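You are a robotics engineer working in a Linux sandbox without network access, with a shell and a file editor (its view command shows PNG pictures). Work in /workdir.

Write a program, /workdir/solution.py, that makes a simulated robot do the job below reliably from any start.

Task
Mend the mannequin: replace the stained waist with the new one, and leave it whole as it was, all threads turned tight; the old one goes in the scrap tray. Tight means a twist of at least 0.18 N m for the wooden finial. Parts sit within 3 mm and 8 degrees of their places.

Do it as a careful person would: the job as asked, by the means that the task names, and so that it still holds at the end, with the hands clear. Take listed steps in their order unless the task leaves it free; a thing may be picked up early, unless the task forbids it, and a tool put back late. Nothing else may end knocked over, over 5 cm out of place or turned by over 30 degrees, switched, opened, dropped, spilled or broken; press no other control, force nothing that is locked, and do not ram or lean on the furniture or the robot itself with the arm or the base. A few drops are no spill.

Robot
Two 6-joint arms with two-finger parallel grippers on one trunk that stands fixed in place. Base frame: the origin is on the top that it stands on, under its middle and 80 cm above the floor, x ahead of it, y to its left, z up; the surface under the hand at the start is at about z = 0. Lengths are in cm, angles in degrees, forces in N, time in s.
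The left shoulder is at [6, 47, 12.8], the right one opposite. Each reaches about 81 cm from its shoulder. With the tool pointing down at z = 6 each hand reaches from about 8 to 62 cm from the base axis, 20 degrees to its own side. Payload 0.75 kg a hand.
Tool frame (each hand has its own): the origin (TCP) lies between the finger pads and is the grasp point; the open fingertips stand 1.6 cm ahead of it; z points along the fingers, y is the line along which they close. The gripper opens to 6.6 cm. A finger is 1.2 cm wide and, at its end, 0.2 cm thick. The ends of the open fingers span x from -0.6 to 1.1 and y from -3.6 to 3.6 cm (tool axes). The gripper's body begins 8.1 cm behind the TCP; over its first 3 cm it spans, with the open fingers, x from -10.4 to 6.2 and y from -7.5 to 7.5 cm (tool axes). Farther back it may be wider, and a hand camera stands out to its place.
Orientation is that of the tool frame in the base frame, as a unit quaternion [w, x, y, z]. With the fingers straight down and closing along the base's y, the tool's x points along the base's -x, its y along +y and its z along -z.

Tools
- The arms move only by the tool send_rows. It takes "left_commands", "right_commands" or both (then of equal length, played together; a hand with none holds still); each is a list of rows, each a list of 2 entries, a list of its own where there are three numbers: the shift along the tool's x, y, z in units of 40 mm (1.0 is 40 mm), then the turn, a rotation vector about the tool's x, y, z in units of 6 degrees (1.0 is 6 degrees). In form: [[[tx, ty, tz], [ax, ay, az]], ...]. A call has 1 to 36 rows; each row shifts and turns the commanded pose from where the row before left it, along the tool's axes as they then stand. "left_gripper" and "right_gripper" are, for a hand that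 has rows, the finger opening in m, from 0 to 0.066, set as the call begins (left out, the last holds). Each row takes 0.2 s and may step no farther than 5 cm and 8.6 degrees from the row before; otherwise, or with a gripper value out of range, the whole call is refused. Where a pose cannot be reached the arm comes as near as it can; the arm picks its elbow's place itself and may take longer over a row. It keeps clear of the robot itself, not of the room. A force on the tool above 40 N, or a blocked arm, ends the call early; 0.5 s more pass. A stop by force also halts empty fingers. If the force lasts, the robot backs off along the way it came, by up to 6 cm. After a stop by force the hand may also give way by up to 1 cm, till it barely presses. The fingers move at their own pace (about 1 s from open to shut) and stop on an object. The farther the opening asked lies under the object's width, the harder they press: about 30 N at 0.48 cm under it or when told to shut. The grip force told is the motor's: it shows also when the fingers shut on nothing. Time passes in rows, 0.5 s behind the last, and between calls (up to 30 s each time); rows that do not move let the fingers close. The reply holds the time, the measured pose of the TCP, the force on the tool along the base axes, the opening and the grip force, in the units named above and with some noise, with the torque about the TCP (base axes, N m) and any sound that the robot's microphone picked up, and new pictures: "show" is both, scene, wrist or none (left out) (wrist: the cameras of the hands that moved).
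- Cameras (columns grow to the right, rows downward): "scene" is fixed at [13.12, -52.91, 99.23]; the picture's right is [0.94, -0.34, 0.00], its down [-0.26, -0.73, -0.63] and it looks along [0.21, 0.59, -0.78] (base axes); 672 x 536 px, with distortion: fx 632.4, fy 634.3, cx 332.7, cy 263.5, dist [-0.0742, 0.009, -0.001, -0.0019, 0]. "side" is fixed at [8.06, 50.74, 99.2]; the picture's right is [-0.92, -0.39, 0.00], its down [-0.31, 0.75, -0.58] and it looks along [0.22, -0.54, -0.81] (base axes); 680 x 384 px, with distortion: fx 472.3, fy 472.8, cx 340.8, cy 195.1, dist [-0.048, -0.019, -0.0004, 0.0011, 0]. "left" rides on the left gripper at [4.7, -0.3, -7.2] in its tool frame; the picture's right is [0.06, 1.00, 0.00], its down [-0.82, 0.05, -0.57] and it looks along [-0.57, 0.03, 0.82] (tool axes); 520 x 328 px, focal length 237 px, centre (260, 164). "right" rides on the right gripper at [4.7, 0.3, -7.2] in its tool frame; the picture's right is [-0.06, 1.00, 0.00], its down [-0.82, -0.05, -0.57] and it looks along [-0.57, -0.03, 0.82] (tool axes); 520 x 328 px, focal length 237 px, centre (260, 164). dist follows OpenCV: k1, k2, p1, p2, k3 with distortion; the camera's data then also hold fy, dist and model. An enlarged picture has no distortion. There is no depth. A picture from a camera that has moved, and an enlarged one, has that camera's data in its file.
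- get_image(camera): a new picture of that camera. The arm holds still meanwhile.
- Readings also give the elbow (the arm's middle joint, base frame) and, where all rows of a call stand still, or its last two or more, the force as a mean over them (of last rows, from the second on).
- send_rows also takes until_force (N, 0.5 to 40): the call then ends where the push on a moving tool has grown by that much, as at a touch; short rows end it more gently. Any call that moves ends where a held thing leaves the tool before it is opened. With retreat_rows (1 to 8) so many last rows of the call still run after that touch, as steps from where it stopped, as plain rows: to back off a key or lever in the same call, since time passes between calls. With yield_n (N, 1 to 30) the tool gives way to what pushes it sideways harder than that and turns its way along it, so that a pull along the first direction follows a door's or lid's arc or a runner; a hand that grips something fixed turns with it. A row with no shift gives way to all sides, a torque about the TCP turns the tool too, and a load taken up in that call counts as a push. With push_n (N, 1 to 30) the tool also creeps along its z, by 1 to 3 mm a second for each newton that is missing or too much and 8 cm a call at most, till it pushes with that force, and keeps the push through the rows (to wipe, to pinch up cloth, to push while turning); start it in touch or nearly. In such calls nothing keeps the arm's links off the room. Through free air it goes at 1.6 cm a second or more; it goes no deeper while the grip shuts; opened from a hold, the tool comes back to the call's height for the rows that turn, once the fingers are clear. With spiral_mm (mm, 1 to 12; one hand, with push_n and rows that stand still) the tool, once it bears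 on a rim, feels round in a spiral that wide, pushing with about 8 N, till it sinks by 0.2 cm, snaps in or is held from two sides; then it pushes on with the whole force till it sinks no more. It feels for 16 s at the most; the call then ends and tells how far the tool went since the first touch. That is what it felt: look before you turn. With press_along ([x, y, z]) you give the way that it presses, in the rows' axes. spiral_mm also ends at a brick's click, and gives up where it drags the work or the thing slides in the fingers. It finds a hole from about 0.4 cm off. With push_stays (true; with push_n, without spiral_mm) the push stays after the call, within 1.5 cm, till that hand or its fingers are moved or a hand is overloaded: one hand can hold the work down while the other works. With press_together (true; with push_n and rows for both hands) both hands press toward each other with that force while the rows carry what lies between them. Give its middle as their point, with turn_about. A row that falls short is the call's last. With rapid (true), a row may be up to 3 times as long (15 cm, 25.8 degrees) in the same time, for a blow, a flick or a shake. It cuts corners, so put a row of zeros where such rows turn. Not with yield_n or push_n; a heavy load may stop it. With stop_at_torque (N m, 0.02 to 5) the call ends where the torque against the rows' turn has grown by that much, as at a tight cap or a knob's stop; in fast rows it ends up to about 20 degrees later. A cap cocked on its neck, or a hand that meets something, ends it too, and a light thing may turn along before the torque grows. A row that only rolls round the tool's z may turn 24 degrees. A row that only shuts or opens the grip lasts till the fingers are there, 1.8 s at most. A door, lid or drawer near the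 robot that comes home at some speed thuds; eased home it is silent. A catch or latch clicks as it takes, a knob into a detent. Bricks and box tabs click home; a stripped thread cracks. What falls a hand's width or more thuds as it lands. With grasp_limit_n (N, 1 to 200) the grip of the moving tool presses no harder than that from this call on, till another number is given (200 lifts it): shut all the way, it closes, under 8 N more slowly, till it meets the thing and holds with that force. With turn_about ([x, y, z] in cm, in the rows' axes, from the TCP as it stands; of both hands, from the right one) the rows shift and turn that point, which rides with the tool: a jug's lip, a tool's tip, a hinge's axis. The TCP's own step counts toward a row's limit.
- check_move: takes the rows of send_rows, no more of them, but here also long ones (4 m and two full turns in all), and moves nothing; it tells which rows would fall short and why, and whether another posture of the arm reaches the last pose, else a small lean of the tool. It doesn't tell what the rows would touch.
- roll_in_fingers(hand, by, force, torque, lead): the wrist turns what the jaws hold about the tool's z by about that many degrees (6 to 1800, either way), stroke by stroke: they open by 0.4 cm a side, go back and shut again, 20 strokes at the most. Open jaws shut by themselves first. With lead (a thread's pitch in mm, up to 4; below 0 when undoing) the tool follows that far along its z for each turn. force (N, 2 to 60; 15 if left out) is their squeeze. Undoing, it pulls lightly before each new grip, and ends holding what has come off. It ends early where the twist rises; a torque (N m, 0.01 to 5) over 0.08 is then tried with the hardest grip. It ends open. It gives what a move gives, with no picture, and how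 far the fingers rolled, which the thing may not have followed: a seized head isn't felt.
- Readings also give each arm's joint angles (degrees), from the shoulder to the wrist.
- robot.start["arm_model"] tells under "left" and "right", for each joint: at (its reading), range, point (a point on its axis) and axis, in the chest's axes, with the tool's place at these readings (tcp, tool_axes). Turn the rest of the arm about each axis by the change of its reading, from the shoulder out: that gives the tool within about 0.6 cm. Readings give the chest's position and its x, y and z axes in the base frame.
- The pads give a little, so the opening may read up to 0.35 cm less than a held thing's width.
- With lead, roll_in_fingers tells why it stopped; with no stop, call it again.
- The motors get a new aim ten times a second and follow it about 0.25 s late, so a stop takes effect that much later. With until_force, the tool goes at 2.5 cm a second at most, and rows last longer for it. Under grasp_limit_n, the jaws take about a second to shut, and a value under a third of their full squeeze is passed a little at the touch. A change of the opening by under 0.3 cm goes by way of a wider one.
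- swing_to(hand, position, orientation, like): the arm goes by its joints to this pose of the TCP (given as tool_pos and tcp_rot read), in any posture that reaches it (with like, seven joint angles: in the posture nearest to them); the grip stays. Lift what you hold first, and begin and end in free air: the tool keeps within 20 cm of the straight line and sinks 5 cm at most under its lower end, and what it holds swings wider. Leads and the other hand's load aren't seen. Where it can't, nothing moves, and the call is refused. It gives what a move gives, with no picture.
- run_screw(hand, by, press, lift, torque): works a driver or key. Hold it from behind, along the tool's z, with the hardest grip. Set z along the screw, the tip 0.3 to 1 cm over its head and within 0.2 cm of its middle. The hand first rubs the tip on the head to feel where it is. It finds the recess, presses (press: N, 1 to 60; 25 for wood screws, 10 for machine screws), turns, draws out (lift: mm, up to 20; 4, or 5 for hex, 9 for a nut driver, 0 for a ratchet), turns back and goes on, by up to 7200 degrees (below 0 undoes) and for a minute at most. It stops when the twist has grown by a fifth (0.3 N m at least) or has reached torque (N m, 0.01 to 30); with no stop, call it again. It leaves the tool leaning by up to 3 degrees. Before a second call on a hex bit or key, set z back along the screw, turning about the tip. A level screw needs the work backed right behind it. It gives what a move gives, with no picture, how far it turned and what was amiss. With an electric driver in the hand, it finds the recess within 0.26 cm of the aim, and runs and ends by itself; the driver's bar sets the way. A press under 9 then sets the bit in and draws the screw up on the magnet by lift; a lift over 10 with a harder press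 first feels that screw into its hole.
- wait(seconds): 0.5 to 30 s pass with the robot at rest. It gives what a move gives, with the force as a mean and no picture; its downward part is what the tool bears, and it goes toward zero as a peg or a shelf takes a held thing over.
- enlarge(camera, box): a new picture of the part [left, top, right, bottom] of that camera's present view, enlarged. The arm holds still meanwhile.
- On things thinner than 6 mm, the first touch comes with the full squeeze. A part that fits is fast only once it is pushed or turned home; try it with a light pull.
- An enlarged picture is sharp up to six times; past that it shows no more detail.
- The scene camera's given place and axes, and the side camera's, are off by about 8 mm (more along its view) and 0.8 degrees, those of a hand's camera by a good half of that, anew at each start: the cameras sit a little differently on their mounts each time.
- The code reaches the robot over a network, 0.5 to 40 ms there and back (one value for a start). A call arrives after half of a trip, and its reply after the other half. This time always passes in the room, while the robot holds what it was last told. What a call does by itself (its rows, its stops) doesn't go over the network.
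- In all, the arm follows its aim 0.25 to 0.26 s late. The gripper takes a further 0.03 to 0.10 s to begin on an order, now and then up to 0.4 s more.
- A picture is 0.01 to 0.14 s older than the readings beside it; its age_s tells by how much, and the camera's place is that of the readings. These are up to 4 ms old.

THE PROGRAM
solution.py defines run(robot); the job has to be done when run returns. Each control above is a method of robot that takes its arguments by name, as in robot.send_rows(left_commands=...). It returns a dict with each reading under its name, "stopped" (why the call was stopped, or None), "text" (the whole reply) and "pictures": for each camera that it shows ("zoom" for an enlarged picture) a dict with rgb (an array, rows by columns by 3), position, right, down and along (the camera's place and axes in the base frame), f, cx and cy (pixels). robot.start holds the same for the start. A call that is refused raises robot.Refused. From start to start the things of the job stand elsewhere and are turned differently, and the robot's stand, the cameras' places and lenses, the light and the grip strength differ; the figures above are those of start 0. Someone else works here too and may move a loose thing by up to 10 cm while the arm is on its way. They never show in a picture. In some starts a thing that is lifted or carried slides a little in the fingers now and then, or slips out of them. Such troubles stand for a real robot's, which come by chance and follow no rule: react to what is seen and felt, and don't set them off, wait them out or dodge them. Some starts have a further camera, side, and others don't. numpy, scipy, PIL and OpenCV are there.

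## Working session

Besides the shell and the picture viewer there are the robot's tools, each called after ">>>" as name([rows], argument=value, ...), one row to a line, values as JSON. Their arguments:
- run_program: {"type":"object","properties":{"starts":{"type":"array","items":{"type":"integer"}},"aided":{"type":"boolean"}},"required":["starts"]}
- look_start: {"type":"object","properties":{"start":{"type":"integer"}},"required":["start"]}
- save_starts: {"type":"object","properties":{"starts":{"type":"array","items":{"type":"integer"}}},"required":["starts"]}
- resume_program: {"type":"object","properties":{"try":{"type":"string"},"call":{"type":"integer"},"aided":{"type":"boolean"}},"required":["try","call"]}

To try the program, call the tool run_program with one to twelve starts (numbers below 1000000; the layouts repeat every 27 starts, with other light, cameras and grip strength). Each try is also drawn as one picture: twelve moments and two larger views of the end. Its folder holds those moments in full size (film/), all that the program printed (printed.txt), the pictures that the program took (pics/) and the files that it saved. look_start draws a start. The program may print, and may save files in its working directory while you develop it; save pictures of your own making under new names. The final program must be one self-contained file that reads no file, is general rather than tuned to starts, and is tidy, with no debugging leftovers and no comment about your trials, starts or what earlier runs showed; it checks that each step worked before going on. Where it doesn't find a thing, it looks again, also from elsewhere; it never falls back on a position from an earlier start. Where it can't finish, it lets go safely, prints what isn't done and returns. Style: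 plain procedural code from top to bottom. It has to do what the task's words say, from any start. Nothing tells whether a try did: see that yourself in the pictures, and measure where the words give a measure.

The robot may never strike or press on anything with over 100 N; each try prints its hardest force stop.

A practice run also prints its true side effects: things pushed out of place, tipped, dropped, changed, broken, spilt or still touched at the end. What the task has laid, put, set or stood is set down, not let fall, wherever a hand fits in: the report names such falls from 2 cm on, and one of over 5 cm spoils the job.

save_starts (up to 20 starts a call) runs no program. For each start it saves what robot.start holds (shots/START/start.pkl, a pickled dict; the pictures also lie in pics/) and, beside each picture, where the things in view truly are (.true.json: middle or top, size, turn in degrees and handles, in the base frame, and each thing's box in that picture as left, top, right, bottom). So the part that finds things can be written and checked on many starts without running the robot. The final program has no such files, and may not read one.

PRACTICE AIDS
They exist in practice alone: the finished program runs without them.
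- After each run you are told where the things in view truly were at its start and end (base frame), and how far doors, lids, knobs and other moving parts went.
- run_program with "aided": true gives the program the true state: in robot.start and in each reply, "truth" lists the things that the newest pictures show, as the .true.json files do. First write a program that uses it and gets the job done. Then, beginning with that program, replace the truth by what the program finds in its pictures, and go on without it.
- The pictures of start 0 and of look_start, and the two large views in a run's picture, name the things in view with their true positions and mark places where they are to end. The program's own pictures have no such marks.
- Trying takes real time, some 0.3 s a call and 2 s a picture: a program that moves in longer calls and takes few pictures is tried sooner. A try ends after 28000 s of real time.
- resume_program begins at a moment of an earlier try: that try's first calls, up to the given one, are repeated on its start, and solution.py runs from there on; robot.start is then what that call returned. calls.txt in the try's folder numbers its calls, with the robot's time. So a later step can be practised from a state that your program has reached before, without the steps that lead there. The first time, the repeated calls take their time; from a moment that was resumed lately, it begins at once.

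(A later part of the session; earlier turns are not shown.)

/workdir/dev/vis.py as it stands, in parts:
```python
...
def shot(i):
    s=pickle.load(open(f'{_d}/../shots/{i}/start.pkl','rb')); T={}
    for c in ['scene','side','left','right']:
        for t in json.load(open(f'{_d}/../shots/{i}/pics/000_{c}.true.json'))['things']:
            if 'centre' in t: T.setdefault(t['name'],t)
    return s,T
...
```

```bash
cd /workdir; cat dev/p2_vision.py; cat dev/p3_kin.py
```

```text
# ---------------------------------------------------------------- pictures

def view_of(picture):
    """A picture with its camera's data and its logarithmic colour planes."""
    frame = pose(picture["position"], np.stack([picture[k] for k in ("right", "down", "along")], 1))
    frame[:3, :3] = Rotation.from_matrix(frame[:3, :3]).as_matrix()
    red, green, blue = cv2.split(np.log(picture["rgb"].astype(np.float32) + 20))
    planes = cv2.merge([0.35 * red + 0.45 * green + 0.2 * blue, red - blue, red - green])
    return {"frame": frame, "f": np.array([picture["f"], picture.get("fy", picture["f"])]),
            "centre": np.array([picture["cx"], picture["cy"]]) - 0.5,
            "dist": picture.get("dist", np.zeros(5)), "rgb": picture["rgb"], "planes": planes,
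            "size": np.array(picture["rgb"].shape[1::-1])}


def project(view, points):
    local = (np.asarray(points, float) - view["frame"][:3, 3]) @ view["frame"][:3, :3]
    flat = np.clip(local[..., :2] / np.maximum(local[..., 2:], 0.1), -1.6, 1.6)
    if np.any(view["dist"]):
        k1, k2, p1, p2, _ = view["dist"]
        x, y = flat[..., 0], flat[..., 1]
        r2 = np.minimum(x * x + y * y, 1.2)
        scale = 1 + k1 * r2 + k2 * r2 * r2
        flat = np.stack([x * scale + 2 * p1 * x * y + p2 * (r2 + 2 * x * x),
                         y * scale + 2 * p2 * x * y + p1 * (r2 + 2 * y * y)], -1)
    return view["centre"] + view["f"] * flat


def in_picture(view, pixels, margin=2):
    return np.all((pixels > margin) & (pixels < view["size"] - 1 - margin), -1)


def sample(image, pixels):
    """The image's values at a two-dimensional array of pixel positions."""
    return cv2.remap(image, pixels.astype(np.float32), None, cv2.INTER_LINEAR,
                     borderMode=cv2.BORDER_REPLICATE)


def pixels_per_cm(view, point):
    return view["f"][0] / max(1.0, (point - view["frame"][:3, 3]) @ view["frame"][:3, 2])


# ---------------------------------------------------------------- what a shape looks like

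def surface(shape, level, angle):
    """Points on a stack of rings; level counts the rings from the foot, angle goes round."""
    rings = shape["rings"]
    z, a, b, offset = (np.interp(level, np.arange(len(rings)), column) for column in rings.T)
    x, y = np.cos(angle), np.sin(angle)
    return np.stack(np.broadcast_arrays(a * x, offset + b * y, z), -1)


def facing(shape, level, angle, eye):
    """The cosine between the surface's normal and the line of sight."""
    point = surface(shape, level, angle)
    normal = np.cross(surface(shape, level, angle + 1e-3) - point, surface(shape, level + 1e-3, angle) - point)
    return np.sum(unit(normal * 1e6) * unit(eye - point), -1)


def contains(shape, points, margin):
    z, a, b, offset = shape["rings"].T
    height = points[..., 2]
    x = points[..., 0] / np.maximum(np.interp(height, z, a) - margin, 1e-3)
    y = (points[..., 1] - np.interp(height, z, offset)) / np.maximum(np.interp(height, z, b) - margin, 1e-3)
    return (height > z[0] + margin) & (height < z[-1] - margin) & (x * x + y * y < 1)


def ring_marks(shape, eye, spacing):
    """Level, angle, direction (0 upward, 1 round) and kind of the lines that show on a shape."""
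    rings, marks = shape["rings"], []
    last = len(rings) - 1
    count = int(np.clip(2 * np.pi * rings[:, 1:3].mean() / spacing, 24, 120))
    angles = (np.arange(count) + 0.5) * 2 * np.pi / count
    for band in range(last):
        count = max(1, int(np.linalg.norm(rings[band + 1, :3] - rings[band, :3]) / spacing))
        levels = band + (np.arange(count) + 0.5) / count
        cosine = facing(shape, levels[:, None], angles[None], eye)
        following = np.roll(cosine, -1, 1)
        for i, j in zip(*np.nonzero(cosine * following < 0)):
            share = cosine[i, j] / (cosine[i, j] - following[i, j])
            marks.append((levels[i], angles[j] + share * (angles[1] - angles[0]), 0, EDGE))
        for seam, kind in shape.get("seams", ()):
            shown = facing(shape, levels, np.radians(seam), eye) > 0.3
            marks += [(level, np.radians(seam), 0, kind) for level in levels[shown]]
    for ring in range(last + 1):
        below = facing(shape, ring - 0.01, angles, eye) > 0 if ring else np.full(len(angles), eye[2] < rings[0, 0])
        above = (facing(shape, ring + 0.01, angles, eye) > 0 if ring < last
                 else np.full(len(angles), eye[2] > rings[-1, 0]))
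        every = max(1, int(rings[:, 1:3].mean() / max(rings[ring, 1:3].mean(), 0.1)))
        marks += [(ring, angle, 1, EDGE) for angle in angles[below != above][::every]]
        if ring in (0, last):
            marks += [(ring, angle, 1, CREASE) for angle in angles[below & above][::every]]
    return np.array(marks, float).reshape(-1, 4)


def along_line(start, end, spacing):
    start, end = np.array(start, float), np.array(end, float)
    count = max(2, int(np.linalg.norm(end - start) / spacing))
    points = start + ((np.arange(count) + 0.5) / count)[:, None] * (end - start)
    return points, np.tile(unit(end - start), (count, 1))


def shape_lines(shape, eye, spacing):
    """Points, directions and kinds of the lines on a shape, in its own frame, seen from the eye."""
    pieces = []
    if "rings" in shape:
        level, angle, around, kind = ring_marks(shape, eye, spacing).T
        points = surface(shape, level, angle)
        ahead = surface(shape, level + 1e-3 * (1 - around), angle + 1e-3 * around)
        pieces.append((points, unit((ahead - points) * 1e3), kind))
    for start, end, one_side, other_side in shape.get("edges", ()):
        sight = unit(eye - np.array(start))
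        shown = [sight @ side > 0.02 for side in (one_side, other_side)]
        if any(shown):
            points, directions = along_line(start, end, spacing / 2)
            pieces.append((points, directions, np.full(len(points), CREASE if all(shown) else EDGE)))
    if not pieces:
        return np.zeros((0, 3)), np.zeros((0, 3)), np.zeros(0)
    return tuple(np.concatenate(column) for column in zip(*pieces))


def hidden(points, eye, solids):
    """Which points lie behind one of the solids, each a shape with its pose."""
    reach = np.linalg.norm(eye - points, axis=1)
    steps = np.minimum(np.geomspace(0.12, 16, 40)[None], 0.95 * reach[:, None])
    rays = points[:, None] + steps[..., None] * unit(eye - points)[:, None]
    result = np.zeros(len(points), bool)
    for shape, frame in solids:
        if "rings" in shape:
            result |= contains(shape, carry(inverse(frame), rays), 0.03).any(1)
        elif "opening" in shape:
            x, y, z = np.moveaxis(carry(inverse(frame), rays), -1, 0)
            back, out = FINGERTIP + 0.1 - z, np.abs(y) - shape["opening"] / 2
            result |= ((back > 0) & (np.abs(x) < 0.8 + 0.45 * back) & (out > 0) & (out < 0.6 + 0.5 * back)).any(1)
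    return result


def body_lines(view, body, frame, others=(), spacing=None):
    """The visible lines of a body (shapes with their poses in it), in the body's frame."""
    eye = view["frame"][:3, 3]
    solids = [(shape, frame @ place) for shape, place in body]
    spacing = spacing or max(0.1, 5 / pixels_per_cm(view, solids[-1][1][:3, 3]))
    points, directions, kinds, owners = [], [], [], []
    for index, (shape, place) in enumerate(body):
        point, direction, kind = shape_lines(shape, carry(inverse(frame @ place), eye), spacing)
        points.append(carry(place, point))
        directions.append(direction @ place[:3, :3].T)
        kinds.append(kind)
        owners.append(np.full(len(kind), index))
    points, directions, kinds, owners = map(np.concatenate, (points, directions, kinds, owners))
    placed = carry(frame, points)
    keep = in_picture(view, project(view, placed), 4)
    keep &= np.abs(np.sum(directions @ frame[:3, :3].T * unit(placed - eye), 1)) < 0.97
    keep[keep] = ~hidden(placed[keep], eye, solids + list(others))
    return points[keep], directions[keep], kinds[keep].astype(int), owners[keep]


def line_pixels(view, frame, points, directions):
    pixels = project(view, carry(frame, points))
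    tangents = unit(project(view, carry(frame, points + 0.01 * directions)) - pixels)
    return pixels, tangents


def line_evidence(view, pixels, tangents, kinds, scale, reach):
    """How strongly (0 to 1) each line shows at each half-pixel offset across it."""
    widths = {SEAM: max(1.3, 0.075 * scale), TAPE: max(1.6, 0.19 * scale)}
    pad = int(2 * max(widths.values())) + 5
    offsets = np.arange(-2 * reach - pad, 2 * reach + pad + 1) / 2
    normals = tangents[:, ::-1] * [1, -1]
    grid = pixels[:, None] + offsets[None, :, None] * normals[:, None]
    profile = sum(sample(view["planes"], grid + k * tangents[:, None]) for k in (-2, -1, 0, 1, 2)) / 5
    profile = cv2.GaussianBlur(profile, (7, 1), 1.0)
    rise = np.linalg.norm((np.roll(profile, -2, 1) - np.roll(profile, 2, 1)) * [1, 1.6, 1.6], axis=-1)
    strength = rise / np.where(kinds == CREASE, 0.08, 0.11)[:, None]
    for kind, limit in ((SEAM, 0.07), (TAPE, 0.45)):
        gap = int(round(2 * widths[kind]))
        light = cv2.blur(profile[..., 0], (gap // 4 * 2 + 1, 1))
        left, right = np.roll(light, gap, 1) - light, np.roll(light, -gap, 1) - light
        dip = np.minimum((left + right) / 2, 1.6 * np.minimum(left, right))
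        strength = np.where((kinds == kind)[:, None], np.maximum(dip, 0) / limit, strength)
    strength = np.where(in_picture(view, grid, 1), strength, 0)
    return offsets[pad:-pad], normals, strength[:, pad:-pad]


def line_peaks(offsets, strength):
    """The four best places of each line, to a fraction of a pixel, and their worth."""
    left, middle, right = strength[:, :-2], strength[:, 1:-1], strength[:, 2:]
    peak = np.where((middle > left) & (middle >= right), middle, 0)
    shift = np.clip(0.25 * (left - right) / np.minimum(left - 2 * middle + right, -1e-6), -0.25, 0.25)
    best = np.argsort(-peak, 1)[:, :4]
    peak = np.take_along_axis(peak, best, 1)
    return np.take_along_axis(offsets[1:-1] + shift, best, 1), peak ** 2 / (1 + peak ** 2)


def refine(views, body, frame, prior, spread, pivot, others=(), reaches=(8, 5, 3)):
    """Draws the body's lines onto those in the views; gives the pose and the share of lines met.

    The pose is held to the prior by the spread (cm and degrees) about the pivot, a point of the body."""
    for reach in reaches:
        centre = carry(frame, pivot)
        slopes, places, worth, noise = [], [], [], []
        for view in views:
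            points, directions, kinds, _ = body_lines(view, body, frame, others)
            if len(points) < 8:
                continue
            scale = pixels_per_cm(view, carry(frame, points.mean(0)))
            pixels, tangents = line_pixels(view, frame, points, directions)
            offsets, normals, strength = line_evidence(view, pixels, tangents, kinds, scale, reach + 1)
            place, value = line_peaks(offsets, strength)
            moved = [project(view, carry(stepped(frame, 0.01 * axis, centre), points)) for axis in np.eye(6)]
            slopes.append(np.stack([np.sum((m - pixels) * normals, 1) / 0.01 for m in moved], 1))
            places.append(place)
            worth.append(value)
            noise.append(np.full(len(points), 0.45 + 0.012 * scale))
        if not slopes:
            return frame, 0.0
        slopes, places, worth, noise = map(np.concatenate, (slopes, places, worth, noise))
        away = np.concatenate([centre - carry(prior, pivot), turn_of(frame[:3, :3] @ prior[:3, :3].T)])
        stiffness, step = np.diag(1 / np.square(spread)), np.zeros(6)
        for width in np.geomspace(reach / 2, reach / 6, 7):
            width = np.maximum(width, noise)
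            misses = places - (slopes @ step)[:, None]
            votes = worth * np.exp(-0.5 * (misses / width[:, None]) ** 2)
            total = votes.sum(1) + 1e-9
            weights = total / (total + 0.25) / (3 * width) ** 2
            pull = slopes.T @ (weights * (votes * misses).sum(1) / total) - stiffness @ (away + step)
            step += np.linalg.solve(slopes.T @ (weights[:, None] * slopes) + stiffness, pull)
        frame = stepped(frame, step, centre)
    misses = places - (slopes @ step)[:, None]
    return frame, float((worth * np.exp(-0.5 * (misses / (1.5 * noise[:, None])) ** 2)).max(1).mean())


def table_white(view):
    """The colour of the bare table top, as this camera shows it."""
    x, y = np.meshgrid(np.arange(8.0, 56), np.arange(-60.0, 60))
    pixels = project(view, np.stack([x, y, 0 * x], -1))
    values = sample(view["planes"], pixels)[in_picture(view, pixels)]
    values = values[values[:, 0] > np.percentile(values[:, 0], 45)]
    return np.median(values[values[:, 0] <= np.percentile(values[:, 0], 85)], 0)


def colour_map(view, colour):
    """How well (0 to 1) each pixel has this colour."""
    values = cv2.GaussianBlur(view["planes"], (0, 0), 0.8) - view["white"]
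    low, high = np.array(COLOURS[colour], np.float32).T
    inside = np.minimum(values - low, high - values) / np.float32([0.3, 0.06, 0.04]) + 0.5
    return np.clip(inside.min(-1), 0, 1).astype(np.float32)


def line_maps(view, scale, kinds):
    """For each kind of line and each of eight directions, how strongly it shows at each pixel."""
    def slope(image, dx, dy):
        return cv2.Sobel(image, cv2.CV_32F, dx, dy, ksize=3, scale=1 / (8 if dx + dy == 1 else 4))

    maps = {}
    for kind in kinds:
        blur = {SEAM: max(0.8, 0.045 * scale), TAPE: max(1.0, 0.1 * scale)}.get(kind, max(0.8, 0.03 * scale))
        image = cv2.GaussianBlur(view["planes"] * np.float32([1, 1.6, 1.6]), (0, 0), blur)
        size = np.hypot(blur, 0.7)
        if kind == EDGE:
            gx, gy = slope(image, 1, 0), slope(image, 0, 1)
            xx, xy, yy = (np.sum(product, -1) for product in (gx * gx, gx * gy, gy * gy))
        else:
            gx, gy, xx, xy, yy = (slope(image[..., 0], *order) for order in ((1, 0), (0, 1), (2, 0), (1, 1), (0, 2)))
        for direction in range(8):
            c, s = float(np.cos(direction * np.pi / 8)), float(np.sin(direction * np.pi / 8))
            across, along = s * s * xx - 2 * s * c * xy + c * c * yy, c * c * xx + 2 * s * c * xy + s * s * yy
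            if kind == EDGE:
                strength = (np.sqrt(np.abs(across)) - 1.5 * np.sqrt(np.abs(along))) * size / 0.035
            else:
                strength = (across - np.abs(along)) * size ** 2 - np.abs(c * gy - s * gx) * size
                strength /= 0.025 if kind == SEAM else 0.2
            strength = np.maximum(strength, 0).astype(np.float32) ** 2
            maps[kind, direction] = strength / (1 + strength)
    return maps


def body_patches(view, body, frame, others):
    """Points spread over the visible surface of a body, in its frame, and their colours."""
    eye, points, colours = view["frame"][:3, 3], [np.zeros((0, 3))], []
    for shape, place in body:
        if "colour" in shape:
            rings = shape["rings"]
            heights = np.linspace(rings[0, 0], rings[-1, 0], 7)[1:-1:2]
            level, angle = np.meshgrid(np.interp(heights, rings[:, 0], np.arange(len(rings))), np.arange(0.2, 6.3, 0.45))
            shown = facing(shape, level, angle, carry(inverse(frame @ place), eye)) > 0.25
            found = [surface(shape, level[shown], angle[shown])]
            for end, sign in ((0, -1), (len(rings) - 1, 1)):
                if "seams" in shape and sign * (carry(inverse(frame @ place), eye)[2] - rings[end, 0]) > 3:
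                    found.append(surface(shape, end, np.arange(0.2, 6.3, 0.45)) * [0.75, 0.75, 1])
            points.append(carry(place, np.concatenate(found)))
            colours += [shape["colour"]] * len(points[-1])
    points = np.concatenate(points)
    keep = ~hidden(carry(frame, points), eye, [(shape, frame @ place) for shape, place in body] + list(others))
    return points[keep], np.array(colours)[keep]


def search(view, body, priors, spread, pivot, others=(), tries=40):
    """Slides the body over the whole range of each prior; gives the best poses with their priors."""
    scale = pixels_per_cm(view, carry(priors[0], pivot))
    sets = [body_lines(view, body, prior, others) for prior in priors]
    extent = max([np.ptp(lines[0], axis=0).max() for lines in sets if len(lines[0])], default=0)
    if extent == 0:
        return []
    shrink = min(1.0, 70 / (extent * scale))
    reach = int(np.clip(3 * max(spread[:3]) * scale * shrink, 4, 60))
    cell = int(round(2 / shrink)) | 1
    size = tuple(int(n) for n in np.round(view["size"] * shrink))
    ratio = np.array(size) / view["size"]

    def coarse(image, widen):
        image = cv2.resize(cv2.dilate(image, np.ones((cell, cell))) if widen else image, size, interpolation=cv2.INTER_AREA)
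        if widen:
            image = cv2.GaussianBlur(image, (0, 0), 0.7) - 0.6 * cv2.GaussianBlur(image, (0, 0), 6)
        return cv2.copyMakeBorder(image, *[2 * reach + 1] * 4, cv2.BORDER_CONSTANT, value=0 if widen else 0.3)

    kinds = {EDGE} | {kind for lines in sets for kind in lines[2] if kind != CREASE}
    maps = {key: coarse(image, True) for key, image in line_maps(view, scale, kinds).items()}
    maps.update({(colour, 0): 0.5 * coarse(colour_map(view, colour), False)
                 for colour in {shape["colour"] for shape, _ in body if "colour" in shape}})
    shifts = np.arange(-reach, reach + 1)
    shifts = np.stack(np.meshgrid(shifts, shifts), -1) / (scale * shrink) @ view["frame"][:3, :2].T
    generator, found = np.random.default_rng(0), []
    for prior, (points, directions, kinds, _) in zip(priors, sets):
        if len(points) < 20:
            continue
        chosen = generator.permutation(len(points))[:200]
        points, directions, kinds = points[chosen], directions[chosen], np.where(kinds == CREASE, EDGE, kinds)[chosen]
        patches, colours = body_patches(view, body, prior, others)
        weights = np.r_[np.full(len(points), 1 / len(points)), np.full(len(patches), 1 / max(1, len(patches)))]
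        for attempt in range(tries):
            step = generator.normal(size=6) * spread * (attempt > 0)
            step[:3] = (step[:3] @ view["frame"][:3, 2]) * view["frame"][:3, 2]
            frame = stepped(prior, step, carry(prior, pivot))
            pixels, tangents = line_pixels(view, frame, points, directions)
            keys = list(zip(kinds, np.round(np.arctan2(*tangents.T[::-1]) * 8 / np.pi).astype(int) % 8))
            keys += [(colour, 0) for colour in colours]
            pixels = np.concatenate([pixels, project(view, carry(frame, patches))])
            cells = np.clip(np.round((pixels + 0.5) * ratio - 0.5).astype(int) + reach + 1, 0, np.array(size) + 2 * reach + 1)
            score = -0.006 * (np.sum(((shifts + step[:3]) / spread[:3]) ** 2, -1) + np.sum((step[3:] / spread[3:]) ** 2))
            for key, (u, v), weight in zip(keys, cells, weights):
                score += weight * maps[key][v:v + 2 * reach + 1, u:u + 2 * reach + 1]
            best = np.unravel_index(np.argmax(score), score.shape)
            found.append((score[best], shifted(frame, shifts[best]), prior))
    found.sort(key=lambda entry: -entry[0])
    return [(frame, prior, 1 / shrink) for _, frame, prior in found]


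def locate(views, body, priors, spread, pivot, others=(), tries=40, rivals=3):
    """The pose of the body that suits the views best, near one of the priors, and its score."""
    spread, pivot, best, started = np.array(spread, float), np.array(pivot, float), (priors[0], 0.0), []
    corners = pivot + 3 * np.r_[np.eye(3), -np.eye(3)]
    for frame, prior, cell in search(views[0], body, priors, spread, pivot, others, tries):
        if any(np.abs(carry(frame, corners) - carry(other, corners)).max() < 0.5 for other in started):
            continue
        started.append(frame)
        reaches = (int(2.5 * cell) + 4, int(1.5 * cell) + 3, int(0.7 * cell) + 3, 3)
        best = max(best, refine(views, body, frame, prior, spread, pivot, others, reaches), key=lambda fit: fit[1])
        if len(started) == rivals:
            break
    return best


# ---------------------------------------------------------------- the arms' geometry

SIDE = {"left": 1, "right": -1}
UPPER_ARM, FOREARM, HAND = np.array([5.955, 30.0]), 30.0, 20.0
JOINT_LOW = np.array([-170, -100, 20, -168, 0, -168])
JOINT_HIGH = np.array([170, 67, 168, 168, 122, 168])


def shoulder_of(hand):
    return np.array([6.0, 47.0 * SIDE[hand], 12.8])


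def arm_chain(hand, joints):
    """The elbow, the wrist and the tool's pose at these joint angles."""
    base = turn([0, 0, joints[0]])
    elbow = shoulder_of(hand) + base @ turn([0, joints[1], 0]) @ [UPPER_ARM[0], 0, UPPER_ARM[1]]
    forearm = base @ turn([0, joints[1] + joints[2], 0])
    wrist = elbow + FOREARM * forearm[:, 2]
    axes = forearm @ turn([0, 0, joints[3]]) @ turn([0, joints[4], 0]) @ turn([0, 0, joints[5]])
    return elbow, wrist, pose(wrist + HAND * axes[:, 2], axes)


def joints_for(hand, tool):
    """The joint angles for a tool pose, with the elbow up and the wrist not flipped, or None."""
    reach = tool[:3, 3] - HAND * tool[:3, 2] - shoulder_of(hand)
    out, span, upper = np.hypot(*reach[:2]), np.linalg.norm(reach), np.linalg.norm(UPPER_ARM)
    cosine = (span ** 2 - upper ** 2 - FOREARM ** 2) / (2 * upper * FOREARM)
    if abs(cosine) >= 1:
        return None
    bend, offset = np.arccos(cosine), np.arctan2(*UPPER_ARM)
    lift = np.arctan2(out, reach[2]) - np.arctan2(FOREARM * np.sin(bend), upper + FOREARM * cosine)
    first = [heading(reach), np.degrees(lift - offset), np.degrees(bend + offset)]
    rest = (turn([0, 0, first[0]]) @ turn([0, first[1] + first[2], 0])).T @ tool[:3, :3]
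    return np.array(first + [heading(rest[:, 2]), np.degrees(np.arccos(np.clip(rest[2, 2], -1, 1))),
                             heading([-rest[2, 0], rest[2, 1]])])


def tool_pose(place, bearing, lean, roll=0):
    """The tool leaning from straight down toward the bearing, its camera on the lower side."""
    return pose(place, turn([0, 0, bearing]) @ turn([0, 180 - lean, 0]) @ turn([0, 0, roll]))
```

```bash
cd /workdir; cat dev/xlib.py dev/vis.py dev/off.py dev/t2.py dev/fing.py dev/ba.py mont.py
```

```text
import numpy as np, cv2, pickle, time
from scipy.spatial.transform import Rotation as Rot
np.set_printoptions(precision=2, suppress=True, linewidth=170)
S={}
LOG=[]
def unit(v): v=np.asarray(v,float); return v/np.linalg.norm(v)
def rv(v): return Rot.from_rotvec(np.radians(v)).as_matrix()
def rlog(R): return np.degrees(Rot.from_matrix(R).as_rotvec())
def q2R(q): return Rot.from_quat([q[1],q[2],q[3],q[0]]).as_matrix()
def R2q(R):
    q=Rot.from_matrix(R).as_quat(); return [float(q[3]),float(q[0]),float(q[1]),float(q[2])]
def toolR(az,lean,roll=0):
    return rv([0,0,az])@rv([0,-lean,0])@np.diag([-1.,1,-1])@rv([0,0,roll])
def note(r,tag=''):
    if 'right_tool_pos' in r or 'left_tool_pos' in r: S['r']={**S.get('r',{}),**r}
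    LOG.append((tag,{k:v for k,v in r.items() if k!='pictures'},{c:{a:b for a,b in p.items() if a!='rgb'} for c,p in (r.get('pictures') or {}).items()},{h:S.get(h) for h in('left','right')}))
    return r
def meas(h): return np.array(S['r'][h+'_tool_pos']),q2R(S['r'][h+'_tcp_rot'])
def init(robot):
    S['robot']=robot; note(robot.start,'start')
    for h in('left','right'): S[h]=meas(h)
def save(): pickle.dump(LOG,open('log.pkl','wb'))
def rows(p0,R0,p1,R1,step=3.,ang=6.,n=None):
    w=rlog(R0.T@R1); d=np.asarray(p1)-p0
    n=n or int(max(1,np.ceil(np.linalg.norm(d)/step),np.ceil(np.linalg.norm(w)/ang)))
    out=[];R=R0
    for i in range(n):
        out.append([list(map(float,R.T@d/n/4)),list(map(float,w/n/6))]); R=R@rv(w/n)
    return out
def show(h,tag=''):
    r=S['r'];p,R=meas(h)
    print(tag,'t',r['t'],'p',p,'dp',p-S[h][0],'dR',rlog(R@S[h][1].T),'F',r[h+'_contact_force'],'T',r[h+'_ft_torque'],'g',r[h+'_grip_width'],r[h+'_gripper_force'],'q',r[h+'_joint angles'],r['stopped'] or '')
def move(h,p,R=None,grip=None,step=3.,ang=6.,n=None,tail=0,tag='',**kw):
    p=np.array(p,float); R=S[h][1] if R is None else R
    rs=rows(*S[h],p,R,step,ang,n)+[[[0,0,0],[0,0,0]]]*tail
    if grip is not None: kw[h+'_gripper']=grip/100
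    S[h]=(p,R)
    for i in range(0,len(rs),36):
        r=note(S['robot'].send_rows(**{h+'_commands':rs[i:i+36]},**kw),tag)
        if r['stopped']: break
    show(h,tag)
    return r
def swing(h,p,R,tag='',**kw):
    r=note(S['robot'].swing_to(hand=h,position=list(map(float,p)),orientation=R2q(R),**kw),tag)
    S[h]=(np.array(p,float),R); show(h,'swing '+tag); return r
def pic(c,tag=''): 
    r=note(S['robot'].get_image(camera=c),tag); return r['pictures'][c]
def proj(c,P):
    P=np.asarray(P,float)-c['position']; x=P@c['right'];y=P@c['down'];z=P@c['along']
    x=x/z;y=y/z
    if 'dist' in c:
        k1,k2,p1,p2,k3=c['dist'];r2=x*x+y*y;k=1+k1*r2+k2*r2*r2
        x,y=x*k+2*p1*x*y+p2*(r2+2*x*x),y*k+p1*(r2+2*y*y)+2*p2*x*y
    return np.stack([c['cx']+c['f']*x,c['cy']+c.get('fy',c['f'])*y],-1)
def zoom(cam,P,rad,tag=''):
    c=S['robot'].start['pictures'][cam]; u=proj(c,P); s=rad*c['f']/np.linalg.norm(np.asarray(P)-c['position'])
    H,W=c['rgb'].shape[:2]
    b=[max(0,u[0]-s),max(0,u[1]-s),min(W,u[0]+s),min(H,u[1]+s)]
    return note(S['robot'].enlarge(camera=cam,box=[int(x) for x in b]),tag)['pictures']['zoom']
def truth(name=None,r=None):
    T={t['name']:t for t in (r or LOG[-1][1])['truth'] if 'centre' in t} if isinstance((r or LOG[-1][1])['truth'],list) else {t['name']:t for t in (r or LOG[-1][1])['truth']['things'] if 'centre' in t}
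    return T if name is None else T.get(name)
PARTS=['mannequin stand','hip section','stained waist','waist','bust section','shoulder section','neck section','wooden finial']
def tell(names=PARTS):
    T=truth(); print('   TRUE',' | '.join('%s %s y%s t%s'%(n.split()[0][:5],T[n]['centre'],T[n]['yaw'],T[n]['tilt']) for n in names if n in T))
import os
_d=os.path.dirname(__file__)
for _f in ('p0_head','p1_shapes','p2_vision'): exec(compile(open(f'{_d}/{_f}.py').read(),_f,'exec'))
import sys; sys.path.insert(0,_d); sys.path.insert(0,_d+'/..')
from off import load
from mont import mont
import pickle,json,glob
np.set_printoptions(precision=2, suppress=True, linewidth=170)
def draw(view,body,frame,others=(),im=None,k=1):
    if im is None: im=cv2.resize(view['rgb'][:,:,::-1],None,fx=k,fy=k,interpolation=cv2.INTER_CUBIC)
    p,d,kd,_=body_lines(view,body,frame,others)
    for u,c in zip(project(view,carry(frame,p)),kd):
        cv2.circle(im,tuple(np.round(((u+.5)*k-.5)*16).astype(int)),14,[(0,255,0),(255,255,0),(255,0,255),(0,0,255)][c],-1,cv2.LINE_AA,4)
    return im
def whole(names=("base","hip","waist","bust","shoulder","neck","finial")): return [(SHAPES[n],pose([0,0,FOOT[n]])) for n in names]
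def q2R(q): return Rotation.from_quat([q[1],q[2],q[3],q[0]]).as_matrix()
def shot(i):
    s=pickle.load(open(f'{_d}/../shots/{i}/start.pkl','rb')); T={}
    for c in ['scene','side','left','right']:
        for t in json.load(open(f'{_d}/../shots/{i}/pics/000_{c}.true.json'))['things']:
            if 'centre' in t: T.setdefault(t['name'],t)
    return s,T
def whole(names=("base","hip","stained","bust","shoulder","neck","finial")): return [(SHAPES[n],pose([0,0,FOOT[n]])) for n in names]
def rview(run,name,cam=None):
    """picture of a run, with the white of its camera"""
    v=view_of(load(f'{_d}/../runs/{run}/pics/{name}.png'))
    if cam is None:
        cam=name.split('_')[1]
        if cam=='zoom':
            cs={c:load(f'{_d}/../runs/{run}/pics/000_{c}.png') for c in('scene','side') if os.path.exists(f'{_d}/../runs/{run}/pics/000_{c}.png')}
            m=[c for c in cs if np.linalg.norm(cs[c]['position']-v['frame'][:3,3])<.1]
            cam=m[0] if m else 'right'
    v['white']=table_white(view_of(load(f'{_d}/../runs/{run}/pics/000_{cam}.png'))); v['cam']=cam
    return v
import json,cv2,numpy as np,pickle,glob,os
def load(png):
    c=json.load(open(png[:-4]+'.json'))
    for k in('position','right','down','along','dist'):
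        if k in c: c[k]=np.array(c[k],float)
    c['rgb']=cv2.imread(png)[:,:,::-1].copy(); return c
from ba import *
A=upright(20.9,-5.8,0,-63);B=upright(32,-4,0,-90)
N=("base","hip","stained","bust","shoulder","neck","finial")
groups=[]
for run,fs,F,names in [('004_start1',['006_zoom','007_zoom'],A,N),('005_start0',['013_right','014_zoom','015_zoom'],B,N),('005_start0',['020_right','021_zoom','022_zoom'],B,N),('005_start0',['028_right','029_zoom','030_zoom'],B,N),('005_start0',['016_zoom'],B,N),('005_start0',['032_zoom'],B,N),
     ('006_start1',['003_zoom'],A,N),('006_start1',['008_zoom'],A,N),('006_start1',['002_right'],A,N),('004_start1',['008_zoom'],upright(39.3,-7.9,-10.8,-3),['waist']),('005_start0',['016_zoom'],upright(48,-23.3,-10.8,91),['waist'])]:
    vs=[rview(run,f) for f in fs]; t=time.time()
    piv=np.array([0,0,12.8 if len(names)==1 else 24 if '006_s' in run else 18])
    G,s=locate(vs,whole(names),[F],[1,1,1]+([3,3,3] if vs[0]['cam']=='right' else [.8,.8,1]),piv)
    print(run,fs[0],round(s,2),carry(G,piv)-carry(F,piv),turn_of(G[:3,:3]@F[:3,:3].T),round(time.time()-t,1))
    groups.append(dict(views=vs,names=names,frame=G,pivot=piv,places=[pose([0,0,FOOT[n]]) for n in names]))
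bundle(groups,freelist())
report(["hip","waist","bust","shoulder","neck","finial","base"])
ims=[]
for g in groups:
    for v in g['views']: ims.append(draw(v,[(SHAPES[n],p) for n,p in zip(g['names'],g['places'])],g['frame']))
mont([ims[i] for i in (1,3,4,9,13,16)],'/workdir/v/a.png',3,620)
from vis import *
from scipy.optimize import least_squares
def q2R(q): return Rotation.from_quat([q[1],q[2],q[3],q[0]]).as_matrix()
data=[]
def add(pic,r,h,w,g):
    v=view_of(pic); T=pose(r[h+'_tool_pos'],q2R(r[h+'_tcp_rot'])); sg=1 if h=='left' else -1; v['frame']=pose([4.7,-.3*sg,-7.2],Rotation.from_matrix(np.array([[.06*sg,-.8169,-.5737],[.9982,.049*sg,.0344*sg],[0,-.5747,.8184]])).as_matrix()); data.append((v,w,g))
G={}
for i in range(29):
    s=pickle.load(open(f'shots/{i}/start.pkl','rb'))
    for h in('left','right'): add(s['pictures'][h],s,h,6.6,G.setdefault((i,h),len(G)))
L=pickle.load(open('runs/008_start0/log.pkl','rb'))
fs=sorted(glob.glob('runs/008_start0/pics/*zoom.png')); rs=[r for t,r,_,_ in L if t=='grip']
for k,f in enumerate(fs):
    h=('left','right')[k%2]; add(load(f),rs[k//2],h,rs[k//2][h+'_grip_width'],G[(0,h)])
for h in('left','right'):
    M=np.array([d[0]['frame'] for d in data[:58] if d[2] in [G[(i,h)] for i in range(29)]]); print(h,M.mean(0)[:3].round(4).tolist(),M[:,:3,3].std(0))
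def segs(x,w):
    A,B=x[0:3],x[3:6]; A1=np.array([x[6],x[7],-0.6]); B1=np.array([x[8],x[9],-1.8]); out=[]
    for s in(1,-1):
        f=lambda P:np.array([P[0],s*(P[1]+w/2),P[2]])
        for a,b,n in((A,A1,14),(A,B,10),(B,B1,14)):
            t=np.linspace(.12,.88,n)[:,None]; out.append((f(a)+t*(f(b)-f(a)),np.tile(unit(f(b)-f(a)),(n,1))))
    return np.concatenate([o[0] for o in out]),np.concatenate([o[1] for o in out])
x=np.array([.6,.1,1.6,-.6,0,1.6,1.5,.9,-2,.1]); off=np.zeros((len(G),6)); x0=x.copy()
F=lambda o:pose(o[:3],turn(o[3:]))
for reach in (16,16,12,8,5,3,2,2):
    obs=[]
    for v,w,g in data:
        P,D=segs(x,w); px,tg=line_pixels(v,F(off[g]),P,D); k=v['f'][0]/237
        o,n,s=line_evidence(v,px,tg,np.zeros(len(P),int),30,int(reach*k)+1); pl,val=line_peaks(o,s/4)
        b=np.argmax(val*np.exp(-.5*(pl/reach/k)**2),1); pl=pl[np.arange(len(P)),b]; val=val[np.arange(len(P)),b]
        obs.append((px+n*pl[:,None],n,(val>.25)*1.))
    for it in range(4):
        n_=10+6*len(G); H=np.diag(np.r_[np.ones(10)*4,np.tile(1/np.array([.25,.25,.25,.3,.3,.3])**2,len(G))]); gr=-H@np.r_[x-x0,off.ravel()]; allr=[]
        for (v,w,g),(t,n,wt) in zip(data,obs):
            f=lambda z:np.sum((project(v,carry(F(z[10:]),segs(z[:10],w)[0]))-t)*n,1)
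            z=np.r_[x,off[g]]; r=f(z); J=np.stack([(f(z+1e-3*e)-r)/1e-3 for e in np.eye(16)],1)
            c=max(.6,reach/3); W=wt/(1+(r/c)**2)/c**2; ix=np.r_[0:10,10+6*g:16+6*g]
            H[np.ix_(ix,ix)]+=J.T@(W[:,None]*J); gr[ix]-=J.T@(W*r); allr+=list(abs(r[wt>0]))
        d=np.linalg.solve(H,gr); x=x+d[:10]; off=off+d[10:].reshape(-1,6)
    print(reach,x,np.median(allr))
print('mean',off[0::2].mean(0),off[1::2].mean(0),'std',off.std(0)); print(off[:6])
ims=[]
for v,w,g in [data[0],data[1],data[58],data[62]]:
    im=(255*(v['rgb'][:,:,::-1]/255.)**.55).astype(np.uint8)
    for u in project(v,carry(F(off[g]),segs(x,w)[0])): cv2.circle(im,tuple(np.round(u*16).astype(int)),12,(0,255,0),-1,cv2.LINE_AA,4)
    ims.append(im)
mont(ims,'v/a.png',2)
from vis import *
import copy,time
ORDER=["hip","waist","bust","shoulder","neck"]
def bundle(groups,free,reaches=(8,6,4,3,3,2),verbose=True,tie=None):
    """groups: dict(views, names, frame, places); free: list of (name,ring,col) or lists of them tied; PS is always free"""
    def get(): return np.array([SHAPES[f[0][0]]['rings'][f[0][1],f[0][2]] for f in free]+[float(SHAPES['waist']['seams'][4][0]+90)])
    def put(x):
        for f,val in zip(free,x):
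            for n,r,c in f: SHAPES[n]['rings'][r,c]=val
    def seams(ps): SEAMS[:]=[(-90, TAPE)] + [(a, SEAM) for a in (0, 180, -90 - ps, -90 + ps, 90 - ps, 90 + ps)]
    x=get(); x0=x.copy()
    for reach in reaches:
        items=[]; ps0=x[-1]
        for g in groups:
            solids=[(SHAPES[n],g['frame']@p) for n,p in zip(g['names'],g['places'])]+g.get('others',[])
            for v in g['views']:
                eye=v['frame'][:3,3]
                for k,n in enumerate(g['names']):
                    F=solids[k][1]; sc=pixels_per_cm(v,F[:3,3]); m=ring_marks(SHAPES[n],carry(inverse(F),eye),max(.08,4/sc))
                    if len(g['names'])>1: m=m[m[:,3]!=CREASE]
                    P=surface(SHAPES[n],m[:,0],m[:,1]); keep=in_picture(v,project(v,carry(F,P)),5)&~hidden(carry(F,P),eye,solids)
                    m=m[keep];P=P[keep]
                    if len(m)<5: continue
                    D=unit((surface(SHAPES[n],m[:,0]+1e-3*(1-m[:,2]),m[:,1]+1e-3*m[:,2])-P)*1e3)
                    px,tg=line_pixels(v,F,P,D); rr=int(reach*max(1,sc/25))+1
                    o,nr,s=line_evidence(v,px,tg,m[:,3].astype(int),sc,rr); pl,val=line_peaks(o,s)
                    b=np.argmax(val*np.exp(-.5*(pl/rr*2)**2),1); ar=np.arange(len(m)); pl=pl[ar,b]; val=val[ar,b]
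                    deg=np.degrees(m[:,1]); da=np.where(m[:,3]==SEAM,np.where(np.isclose(abs(deg),90+ps0),np.sign(deg),0)+np.where(np.isclose(abs(deg),90-ps0),-np.sign(deg),0),0)
                    items.append((g,v,k,n,m,da,px+nr*pl[:,None],nr,val*(val>.4),rr))
        for it in range(3):
            nx=len(x); idx={}; N=nx
            for g in groups:
                idx[id(g)]=N; N+=6+3*len(g['names'])
            H=np.zeros((N,N)); gr=np.zeros(N); sx=np.r_[np.full(nx-1,.3),5]; H[:nx,:nx]=np.diag(1/sx**2); gr[:nx]=-(x-x0)/sx**2
            for g in groups:
                i=idx[id(g)]; H[i:i+6,i:i+6]+=np.diag(1/np.array([1,1,1,3,3,3.])**2)
                for k,p in enumerate(g['places']):
                    j=i+6+3*k; s_=1/np.array([.02,.02,.5])**2; H[j:j+3,j:j+3]+=np.diag(s_); gr[j:j+3]-=s_*[p[0,3],p[1,3],yaw_of(p)]
            allr=[]
            for g,v,k,n,m,da,t,nr,w,rr in items:
                def f(dps=0,st=np.zeros(6),lo=np.zeros(3)):
                    P=surface(SHAPES[n],m[:,0],m[:,1]+np.radians(da*(x[-1]+dps-ps0)))
                    F=stepped(g['frame'],st,carry(g['frame'],g['pivot']))@upright(lo[0],lo[1],0,lo[2])@g['places'][k]
                    return np.sum((project(v,carry(F,P))-t)*nr,1)
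                r=f(); cols=[];ix=[]
                for j,fr in enumerate(free):
                    if any(SHAPES[e[0]]['rings'] is SHAPES[n]['rings'] for e in fr):
                        xx=x.copy(); xx[j]+=1e-3; put(xx); cols.append((f()-r)/1e-3); put(x); ix.append(j)
                cols.append((f(dps=1e-2)-r)/1e-2); ix.append(nx-1); i=idx[id(g)]
                for j in range(6): cols.append((f(st=1e-3*np.eye(6)[j])-r)/1e-3); ix.append(i+j)
                for j in range(3): cols.append((f(lo=1e-3*np.eye(3)[j])-r)/1e-3); ix.append(i+6+3*k+j)
                J=np.stack(cols,1); c=max(.6,rr/4); W=w/(1+(r/c)**2)**2/c**2/4
                H[np.ix_(ix,ix)]+=J.T@(W[:,None]*J); gr[ix]-=J.T@(W*r); allr+=list(abs(r[w>0]))
            d=np.linalg.solve(H,gr); x=x+d[:nx]; put(x)
            for g in groups:
                i=idx[id(g)]; g['frame']=stepped(g['frame'],d[i:i+6],carry(g['frame'],g['pivot']))
                g['places']=[upright(d[i+6+3*k],d[i+7+3*k],0,d[i+8+3*k])@p for k,p in enumerate(g['places'])]
        seams(x[-1])
        if verbose: print('reach',reach,'median',round(np.median(allr),2),'ps',round(x[-1],2))
    return x
def freelist(order=ORDER,extra=('finial','base')):
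    fr=[]
    for a,n in enumerate(order):
        K=len(SHAPES[n]['rings'])
        for r in range(K):
            if r==0 and a>0: continue
            for c in (1,2):
                fr.append([(n,r,c)]+([(order[a+1],0,c)] if r==K-1 and a+1<len(order) else []))
            if 0<r<K-1:
                fr.append([(n,r,0)])
                if n=='bust': fr.append([(n,r,3)])
    for n in extra:
        K=len(SHAPES[n]['rings'])
        for r in range(K):
            fr.append([(n,r,1),(n,r,2)])
            if r>0 and (r<K-1 or n=='base'): fr.append([(n,r,0)])
    return fr
def report(names):
    for n in names: print(n,SHAPES[n]['rings'].round(2).tolist())
import sys,cv2,numpy as np,os
def mont(files,out,cols=3,w=None,labels=None):
    ims=[cv2.imread(f) if isinstance(f,str) else f for f in files]
    W=w or max(i.shape[1] for i in ims)
    ims=[cv2.resize(i,(W,int(i.shape[0]*W/i.shape[1])),interpolation=cv2.INTER_AREA if W<i.shape[1] else cv2.INTER_CUBIC) for i in ims]
    H=max(i.shape[0] for i in ims)
    o=[]
    for k,(f,i) in enumerate(zip(files,ims)):
        c=np.zeros((H,W,3),np.uint8); c[:i.shape[0]]=i
        l=labels[k] if labels else (os.path.basename(f) if isinstance(f,str) else '')
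        cv2.putText(c,l,(5,16),0,.5,(0,255,255),1); o.append(c)
    while len(o)%cols: o.append(np.zeros((H,W,3),np.uint8))
    cv2.imwrite(out,np.vstack([np.hstack(o[j:j+cols]) for j in range(0,len(o),cols)]))
if __name__=='__main__':
    mont(sys.argv[4:],sys.argv[1],int(sys.argv[2]),int(sys.argv[3]) or None)
```

View /workdir/start0/pics/000_scene.png

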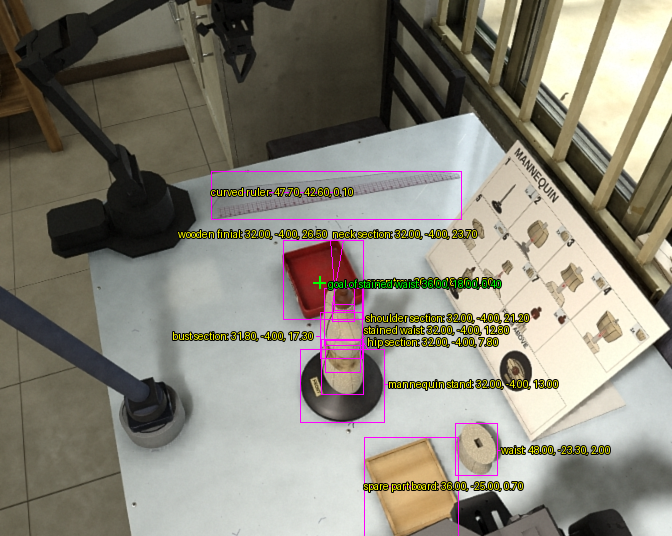

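```bash
cd /workdir; cat dev/e3.py; cat dev/a3.py; ls runs/*; python3 - <<'E'
import sys; sys.path.insert(0,'dev')
from vis import *
for i in range(27):
    s,T=shot(i)
    print(i,' | '.join('%s %s %s'%(n[:5],T[n]['centre'],T[n]['yaw']) for n in ['mannequin stand','waist','scrap tray','spare part board'] if n in T), s['left_tool_pos'],s['right_tool_pos'])
E
```

```text
def both(tl,tr,n=None,tail=0,tag='',step=3.,ang=6.,**kw):
    rl=rows(*S['left'],tl[:3,3],tl[:3,:3],step,ang,n); rr=rows(*S['right'],tr[:3,3],tr[:3,:3],step,ang,n)
    n=max(len(rl),len(rr))
    z=[[[0,0,0],[0,0,0]]]*tail
    rl=rows(*S['left'],tl[:3,3],tl[:3,:3],n=n)+z; rr=rows(*S['right'],tr[:3,3],tr[:3,:3],n=n)+z
    S['left']=(tl[:3,3].copy(),tl[:3,:3].copy()); S['right']=(tr[:3,3].copy(),tr[:3,:3].copy())
    return note(S['robot'].send_rows(left_commands=rl,right_commands=rr,**kw),tag)
def run(robot):
    init(robot)
    L=tool_pose([36,27,22],-75,0); R=tool_pose([33,-22,22],85,55)
    both(L,R,tag='go')
    for g in (6.6,5,3,1):
        both(L,R,n=1,tail=4,left_gripper=g/100,right_gripper=g/100,tag='grip')
        note(robot.enlarge(camera='left',box=[130,70,390,234]),'fing')
        note(robot.enlarge(camera='right',box=[130,70,390,234]),'fing')
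    for ax in np.eye(3):
        for s in [.2]*4+[-.2]*8+[.2]*4:
            L=shifted(L,ax*s);R=shifted(R,ax*s); both(L,R,tag='small')
    for d,st in (([0,0,-6],1.5),([0,0,6],1.5),([0,0,-6],.6),([0,0,6],.6),([0,0,-6],3),([0,0,6],3),([4,0,0],1.5),([-4,0,0],1.5),([0,-4,0],1.5),([0,4,0],1.5)):
        L=shifted(L,d);R=shifted(R,d); both(L,R,step=st,tag='big%s'%st)
        both(L,R,n=1,tail=3,tag='still')
    note(robot.wait(seconds=3),'wait')
    save()
import sys,pickle
exec(open('dev/p0_head.py').read());exec(open('dev/p3_kin.py').read());exec(open('dev/xlib.py').read())
np.set_printoptions(precision=2, suppress=True, linewidth=200,floatmode='fixed',sign=' ')
L=pickle.load(open(sys.argv[1]+'/log.pkl','rb'))
h=sys.argv[2]
for tag,r,pc,cmd in L[1:]:
    if 't' not in r: continue
    C=pose(*cmd[h]); M=pose(r[h+'_tool_pos'],q2R(r[h+'_tcp_rot']))
    qc=joints_for(h,C); qm=joints_for(h,M)
    print('%-6s'%tag,C[:3,3].round(1),'dp',M[:3,3]-C[:3,3],'dq',(qm-qc).round(1).tolist(),'F',r[h+'_contact_force'])
print(qm,r[h+'_joint angles'])
runs/003_start1:
calls.txt
film
film.png
pics
printed.txt
solution.py

runs/004_start1:
calls.txt
film
film.png
pics
printed.txt
solution.py

runs/005_start0:
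calls.txt
film
film.png
log.pkl
pics
printed.txt
solution.py

runs/006_start1:
calls.txt
film
film.png
log.pkl
pics
printed.txt
solution.py

runs/007_start1:
calls.txt
film
film.png
log.pkl
pics
printed.txt
solution.py

runs/008_start0:
calls.txt
film
film.png
log.pkl
pics
printed.txt
solution.py
0 manne [32.0, -4.0, 13.0] -90.0 | waist [48.0, -23.3, 2.0] 91.0 | scrap [36.0, 18.0, 1.5] -90.0 | spare [36.0, -25.0, 0.7] -90.0 [30.08, 47.03, 32.5] [30.06, -47.05, 32.48]
1 manne [20.9, -5.8, 13.0] -63.0 | waist [39.3, -7.9, 2.0] -3.0 | scrap [36.0, 18.0, 1.5] -90.0 | spare [36.0, -25.0, 0.7] -90.0 [30.07, 47.05, 32.52] [30.07, -47.05, 32.53]
2 manne [32.0, -4.0, 13.0] -90.0 | waist [41.2, -15.3, 2.0] -168.0 | scrap [36.0, 18.0, 1.5] -90.0 | spare [36.0, -25.0, 0.7] -90.0 [30.08, 46.98, 32.51] [30.06, -46.95, 32.5]
3 manne [20.8, -7.8, 13.0] -77.0 | waist [39.0, -1.2, 2.0] -108.0 | scrap [34.4, 17.7, 1.5] -91.0 | spare [36.6, -25.5, 0.7] -90.0 [30.06, 46.97, 32.48] [30.07, -46.99, 32.5]
4 manne [21.6, 6.8, 13.0] -82.0 | waist [39.9, 12.0, 2.0] 174.0 | scrap [36.0, 28.0, 1.5] -90.0 [31.7, 27.39, 39.53] [30.06, -47.03, 32.52]
5 manne [32.0, 1.0, 13.0] -90.0 | waist [48.8, -14.9, 2.0] 21.0 | scrap [36.0, 23.0, 1.5] -90.0 | spare [36.0, -20.0, 0.7] -90.0 [30.06, 47.03, 32.51] [30.06, -46.96, 32.55]
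6 manne [32.0, -4.0, 13.0] -90.0 | waist [21.6, -17.3, 2.0] 165.0 | scrap [36.0, 18.0, 1.5] -90.0 | spare [36.0, -25.0, 0.7] -90.0 [30.07, 46.95, 32.49] [30.04, -47.0, 32.53]
7 manne [32.0, 1.0, 13.0] -90.0 | waist [23.4, -12.1, 2.0] -10.0 | scrap [36.0, 23.0, 1.5] -90.0 | spare [36.7, -19.1, 0.7] -91.0 [30.05, 47.01, 32.5] [30.07, -46.94, 32.5]
8 manne [28.2, -4.5, 13.0] -87.0 | waist [25.9, -21.4, 2.0] 102.0 | scrap [36.0, 18.0, 1.5] -90.0 | spare [36.0, -25.0, 0.7] -90.0 [30.06, 47.05, 32.46] [30.07, -46.99, 32.48]
9 manne [22.2, -4.6, 13.0] -95.0 | waist [37.1, -12.0, 2.0] -84.0 | scrap [34.9, 17.4, 1.5] -90.0 | spare [35.5, -24.8, 0.7] -83.0 [30.07, 47.02, 32.49] [30.08, -47.0, 32.5]
10 manne [31.4, 5.6, 13.0] -87.0 | waist [34.8, -17.3, 2.9] 79.0 | scrap [36.0, 28.0, 1.5] -90.0 [30.08, 47.04, 32.52] [30.06, -46.94, 32.52]
11 manne [22.0, 4.3, 13.0] -63.0 | waist [41.0, 3.6, 2.0] -61.0 | scrap [36.0, 23.0, 1.5] -90.0 | spare [35.2, -19.6, 0.7] -88.0 [30.08, 46.95, 32.54] [30.08, -47.07, 32.52]
12 manne [29.7, 0.3, 13.0] -90.0 | waist [21.9, -20.7, 2.0] -78.0 | scrap [36.0, 23.0, 1.5] -90.0 | spare [37.2, -18.8, 0.7] -88.0 [30.05, 47.01, 32.53] [30.06, -47.04, 32.54]
13 manne [21.8, 9.5, 13.0] -92.0 | waist [45.3, -11.1, 2.0] 136.0 | scrap [36.0, 28.0, 1.5] -90.0 [30.09, 47.01, 32.54] [30.08, -47.02, 32.49]
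14 manne [32.0, -4.0, 13.0] -90.0 | waist [31.3, -15.0, 2.0] 0.0 | scrap [35.3, 17.9, 1.5] -91.0 | spare [36.2, -24.8, 0.7] -92.0 [30.09, 47.0, 32.5] [30.07, -46.99, 32.53]
15 manne [22.3, -2.5, 13.0] -94.0 | waist [37.1, -7.7, 2.0] -66.0 | scrap [36.0, 18.0, 1.5] -90.0 | spare [36.5, -24.8, 0.7] -87.0 [30.07, 46.98, 32.49] [30.06, -47.0, 32.48]
16 manne [29.3, -4.2, 13.0] -93.0 | waist [21.9, -19.3, 2.0] -68.0 | scrap [36.0, 18.0, 1.5] -90.0 | spare [36.4, -24.8, 0.7] -91.0 [30.06, 47.02, 32.48] [30.08, -46.98, 32.48]
17 manne [32.0, -4.0, 13.0] -90.0 | waist [38.9, -22.5, 2.9] -67.0 | scrap [36.9, 17.9, 1.5] -89.0 | spare [37.1, -24.4, 0.7] -89.0 [30.06, 46.97, 32.51] [30.08, -46.95, 32.5]
18 manne [21.2, 5.1, 13.0] -82.0 | waist [45.5, -7.0, 2.0] 38.0 | scrap [36.0, 23.0, 1.5] -90.0 | spare [35.1, -21.0, 0.7] -88.0 [30.04, 47.06, 32.51] [30.04, -47.01, 32.53]
19 manne [21.3, -6.9, 13.0] -109.0 | waist [49.2, -7.5, 2.0] 119.0 | scrap [36.0, 18.0, 1.5] -90.0 | spare [36.0, -25.0, 0.7] -90.0 [30.08, 46.97, 32.45] [30.05, -46.98, 32.47]
20 manne [32.0, -4.0, 13.0] -90.0 | waist [25.8, -17.3, 2.0] -113.0 | scrap [36.0, 18.0, 1.5] -90.0 | spare [36.6, -24.6, 0.7] -88.0 [30.04, 46.99, 32.47] [30.06, -47.03, 32.49]
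21 manne [32.0, -4.0, 13.0] -90.0 | waist [25.5, -21.0, 2.0] 56.0 | scrap [36.0, 18.0, 1.5] -90.0 | spare [35.3, -25.3, 0.7] -99.0 [30.09, 46.97, 32.54] [30.06, -47.04, 32.54]
22 manne [24.4, -3.6, 13.0] -92.0 | waist [39.2, -5.3, 2.0] -90.0 | scrap [36.0, 18.0, 1.5] -90.0 | spare [35.8, -24.4, 0.7] -81.0 [30.06, 46.98, 32.48] [30.09, -47.04, 32.55]
23 manne [32.0, 1.0, 13.0] -90.0 | waist [22.0, -17.0, 2.0] 168.0 | scrap [36.0, 23.0, 1.5] -90.0 | spare [37.2, -19.1, 0.7] -89.0 [30.06, 47.02, 32.52] [30.1, -47.01, 32.5]
24 manne [32.0, -4.0, 13.0] -90.0 | waist [22.9, -17.3, 2.0] -161.0 | scrap [36.0, 18.0, 1.5] -90.0 | spare [36.0, -25.0, 0.7] -90.0 [30.08, 46.99, 32.49] [30.09, -47.01, 32.56]
25 manne [22.7, 7.8, 13.0] -90.0 | waist [46.8, -3.6, 2.0] 168.0 | scrap [36.0, 28.0, 1.5] -90.0 [30.05, 47.03, 32.53] [30.07, -46.96, 32.5]
26 manne [23.9, 3.7, 13.0] -92.0 | waist [38.8, 8.6, 2.0] -68.0 | scrap [36.0, 28.0, 1.5] -90.0 [30.05, 47.04, 32.46] [30.1, -47.0, 32.51]
```

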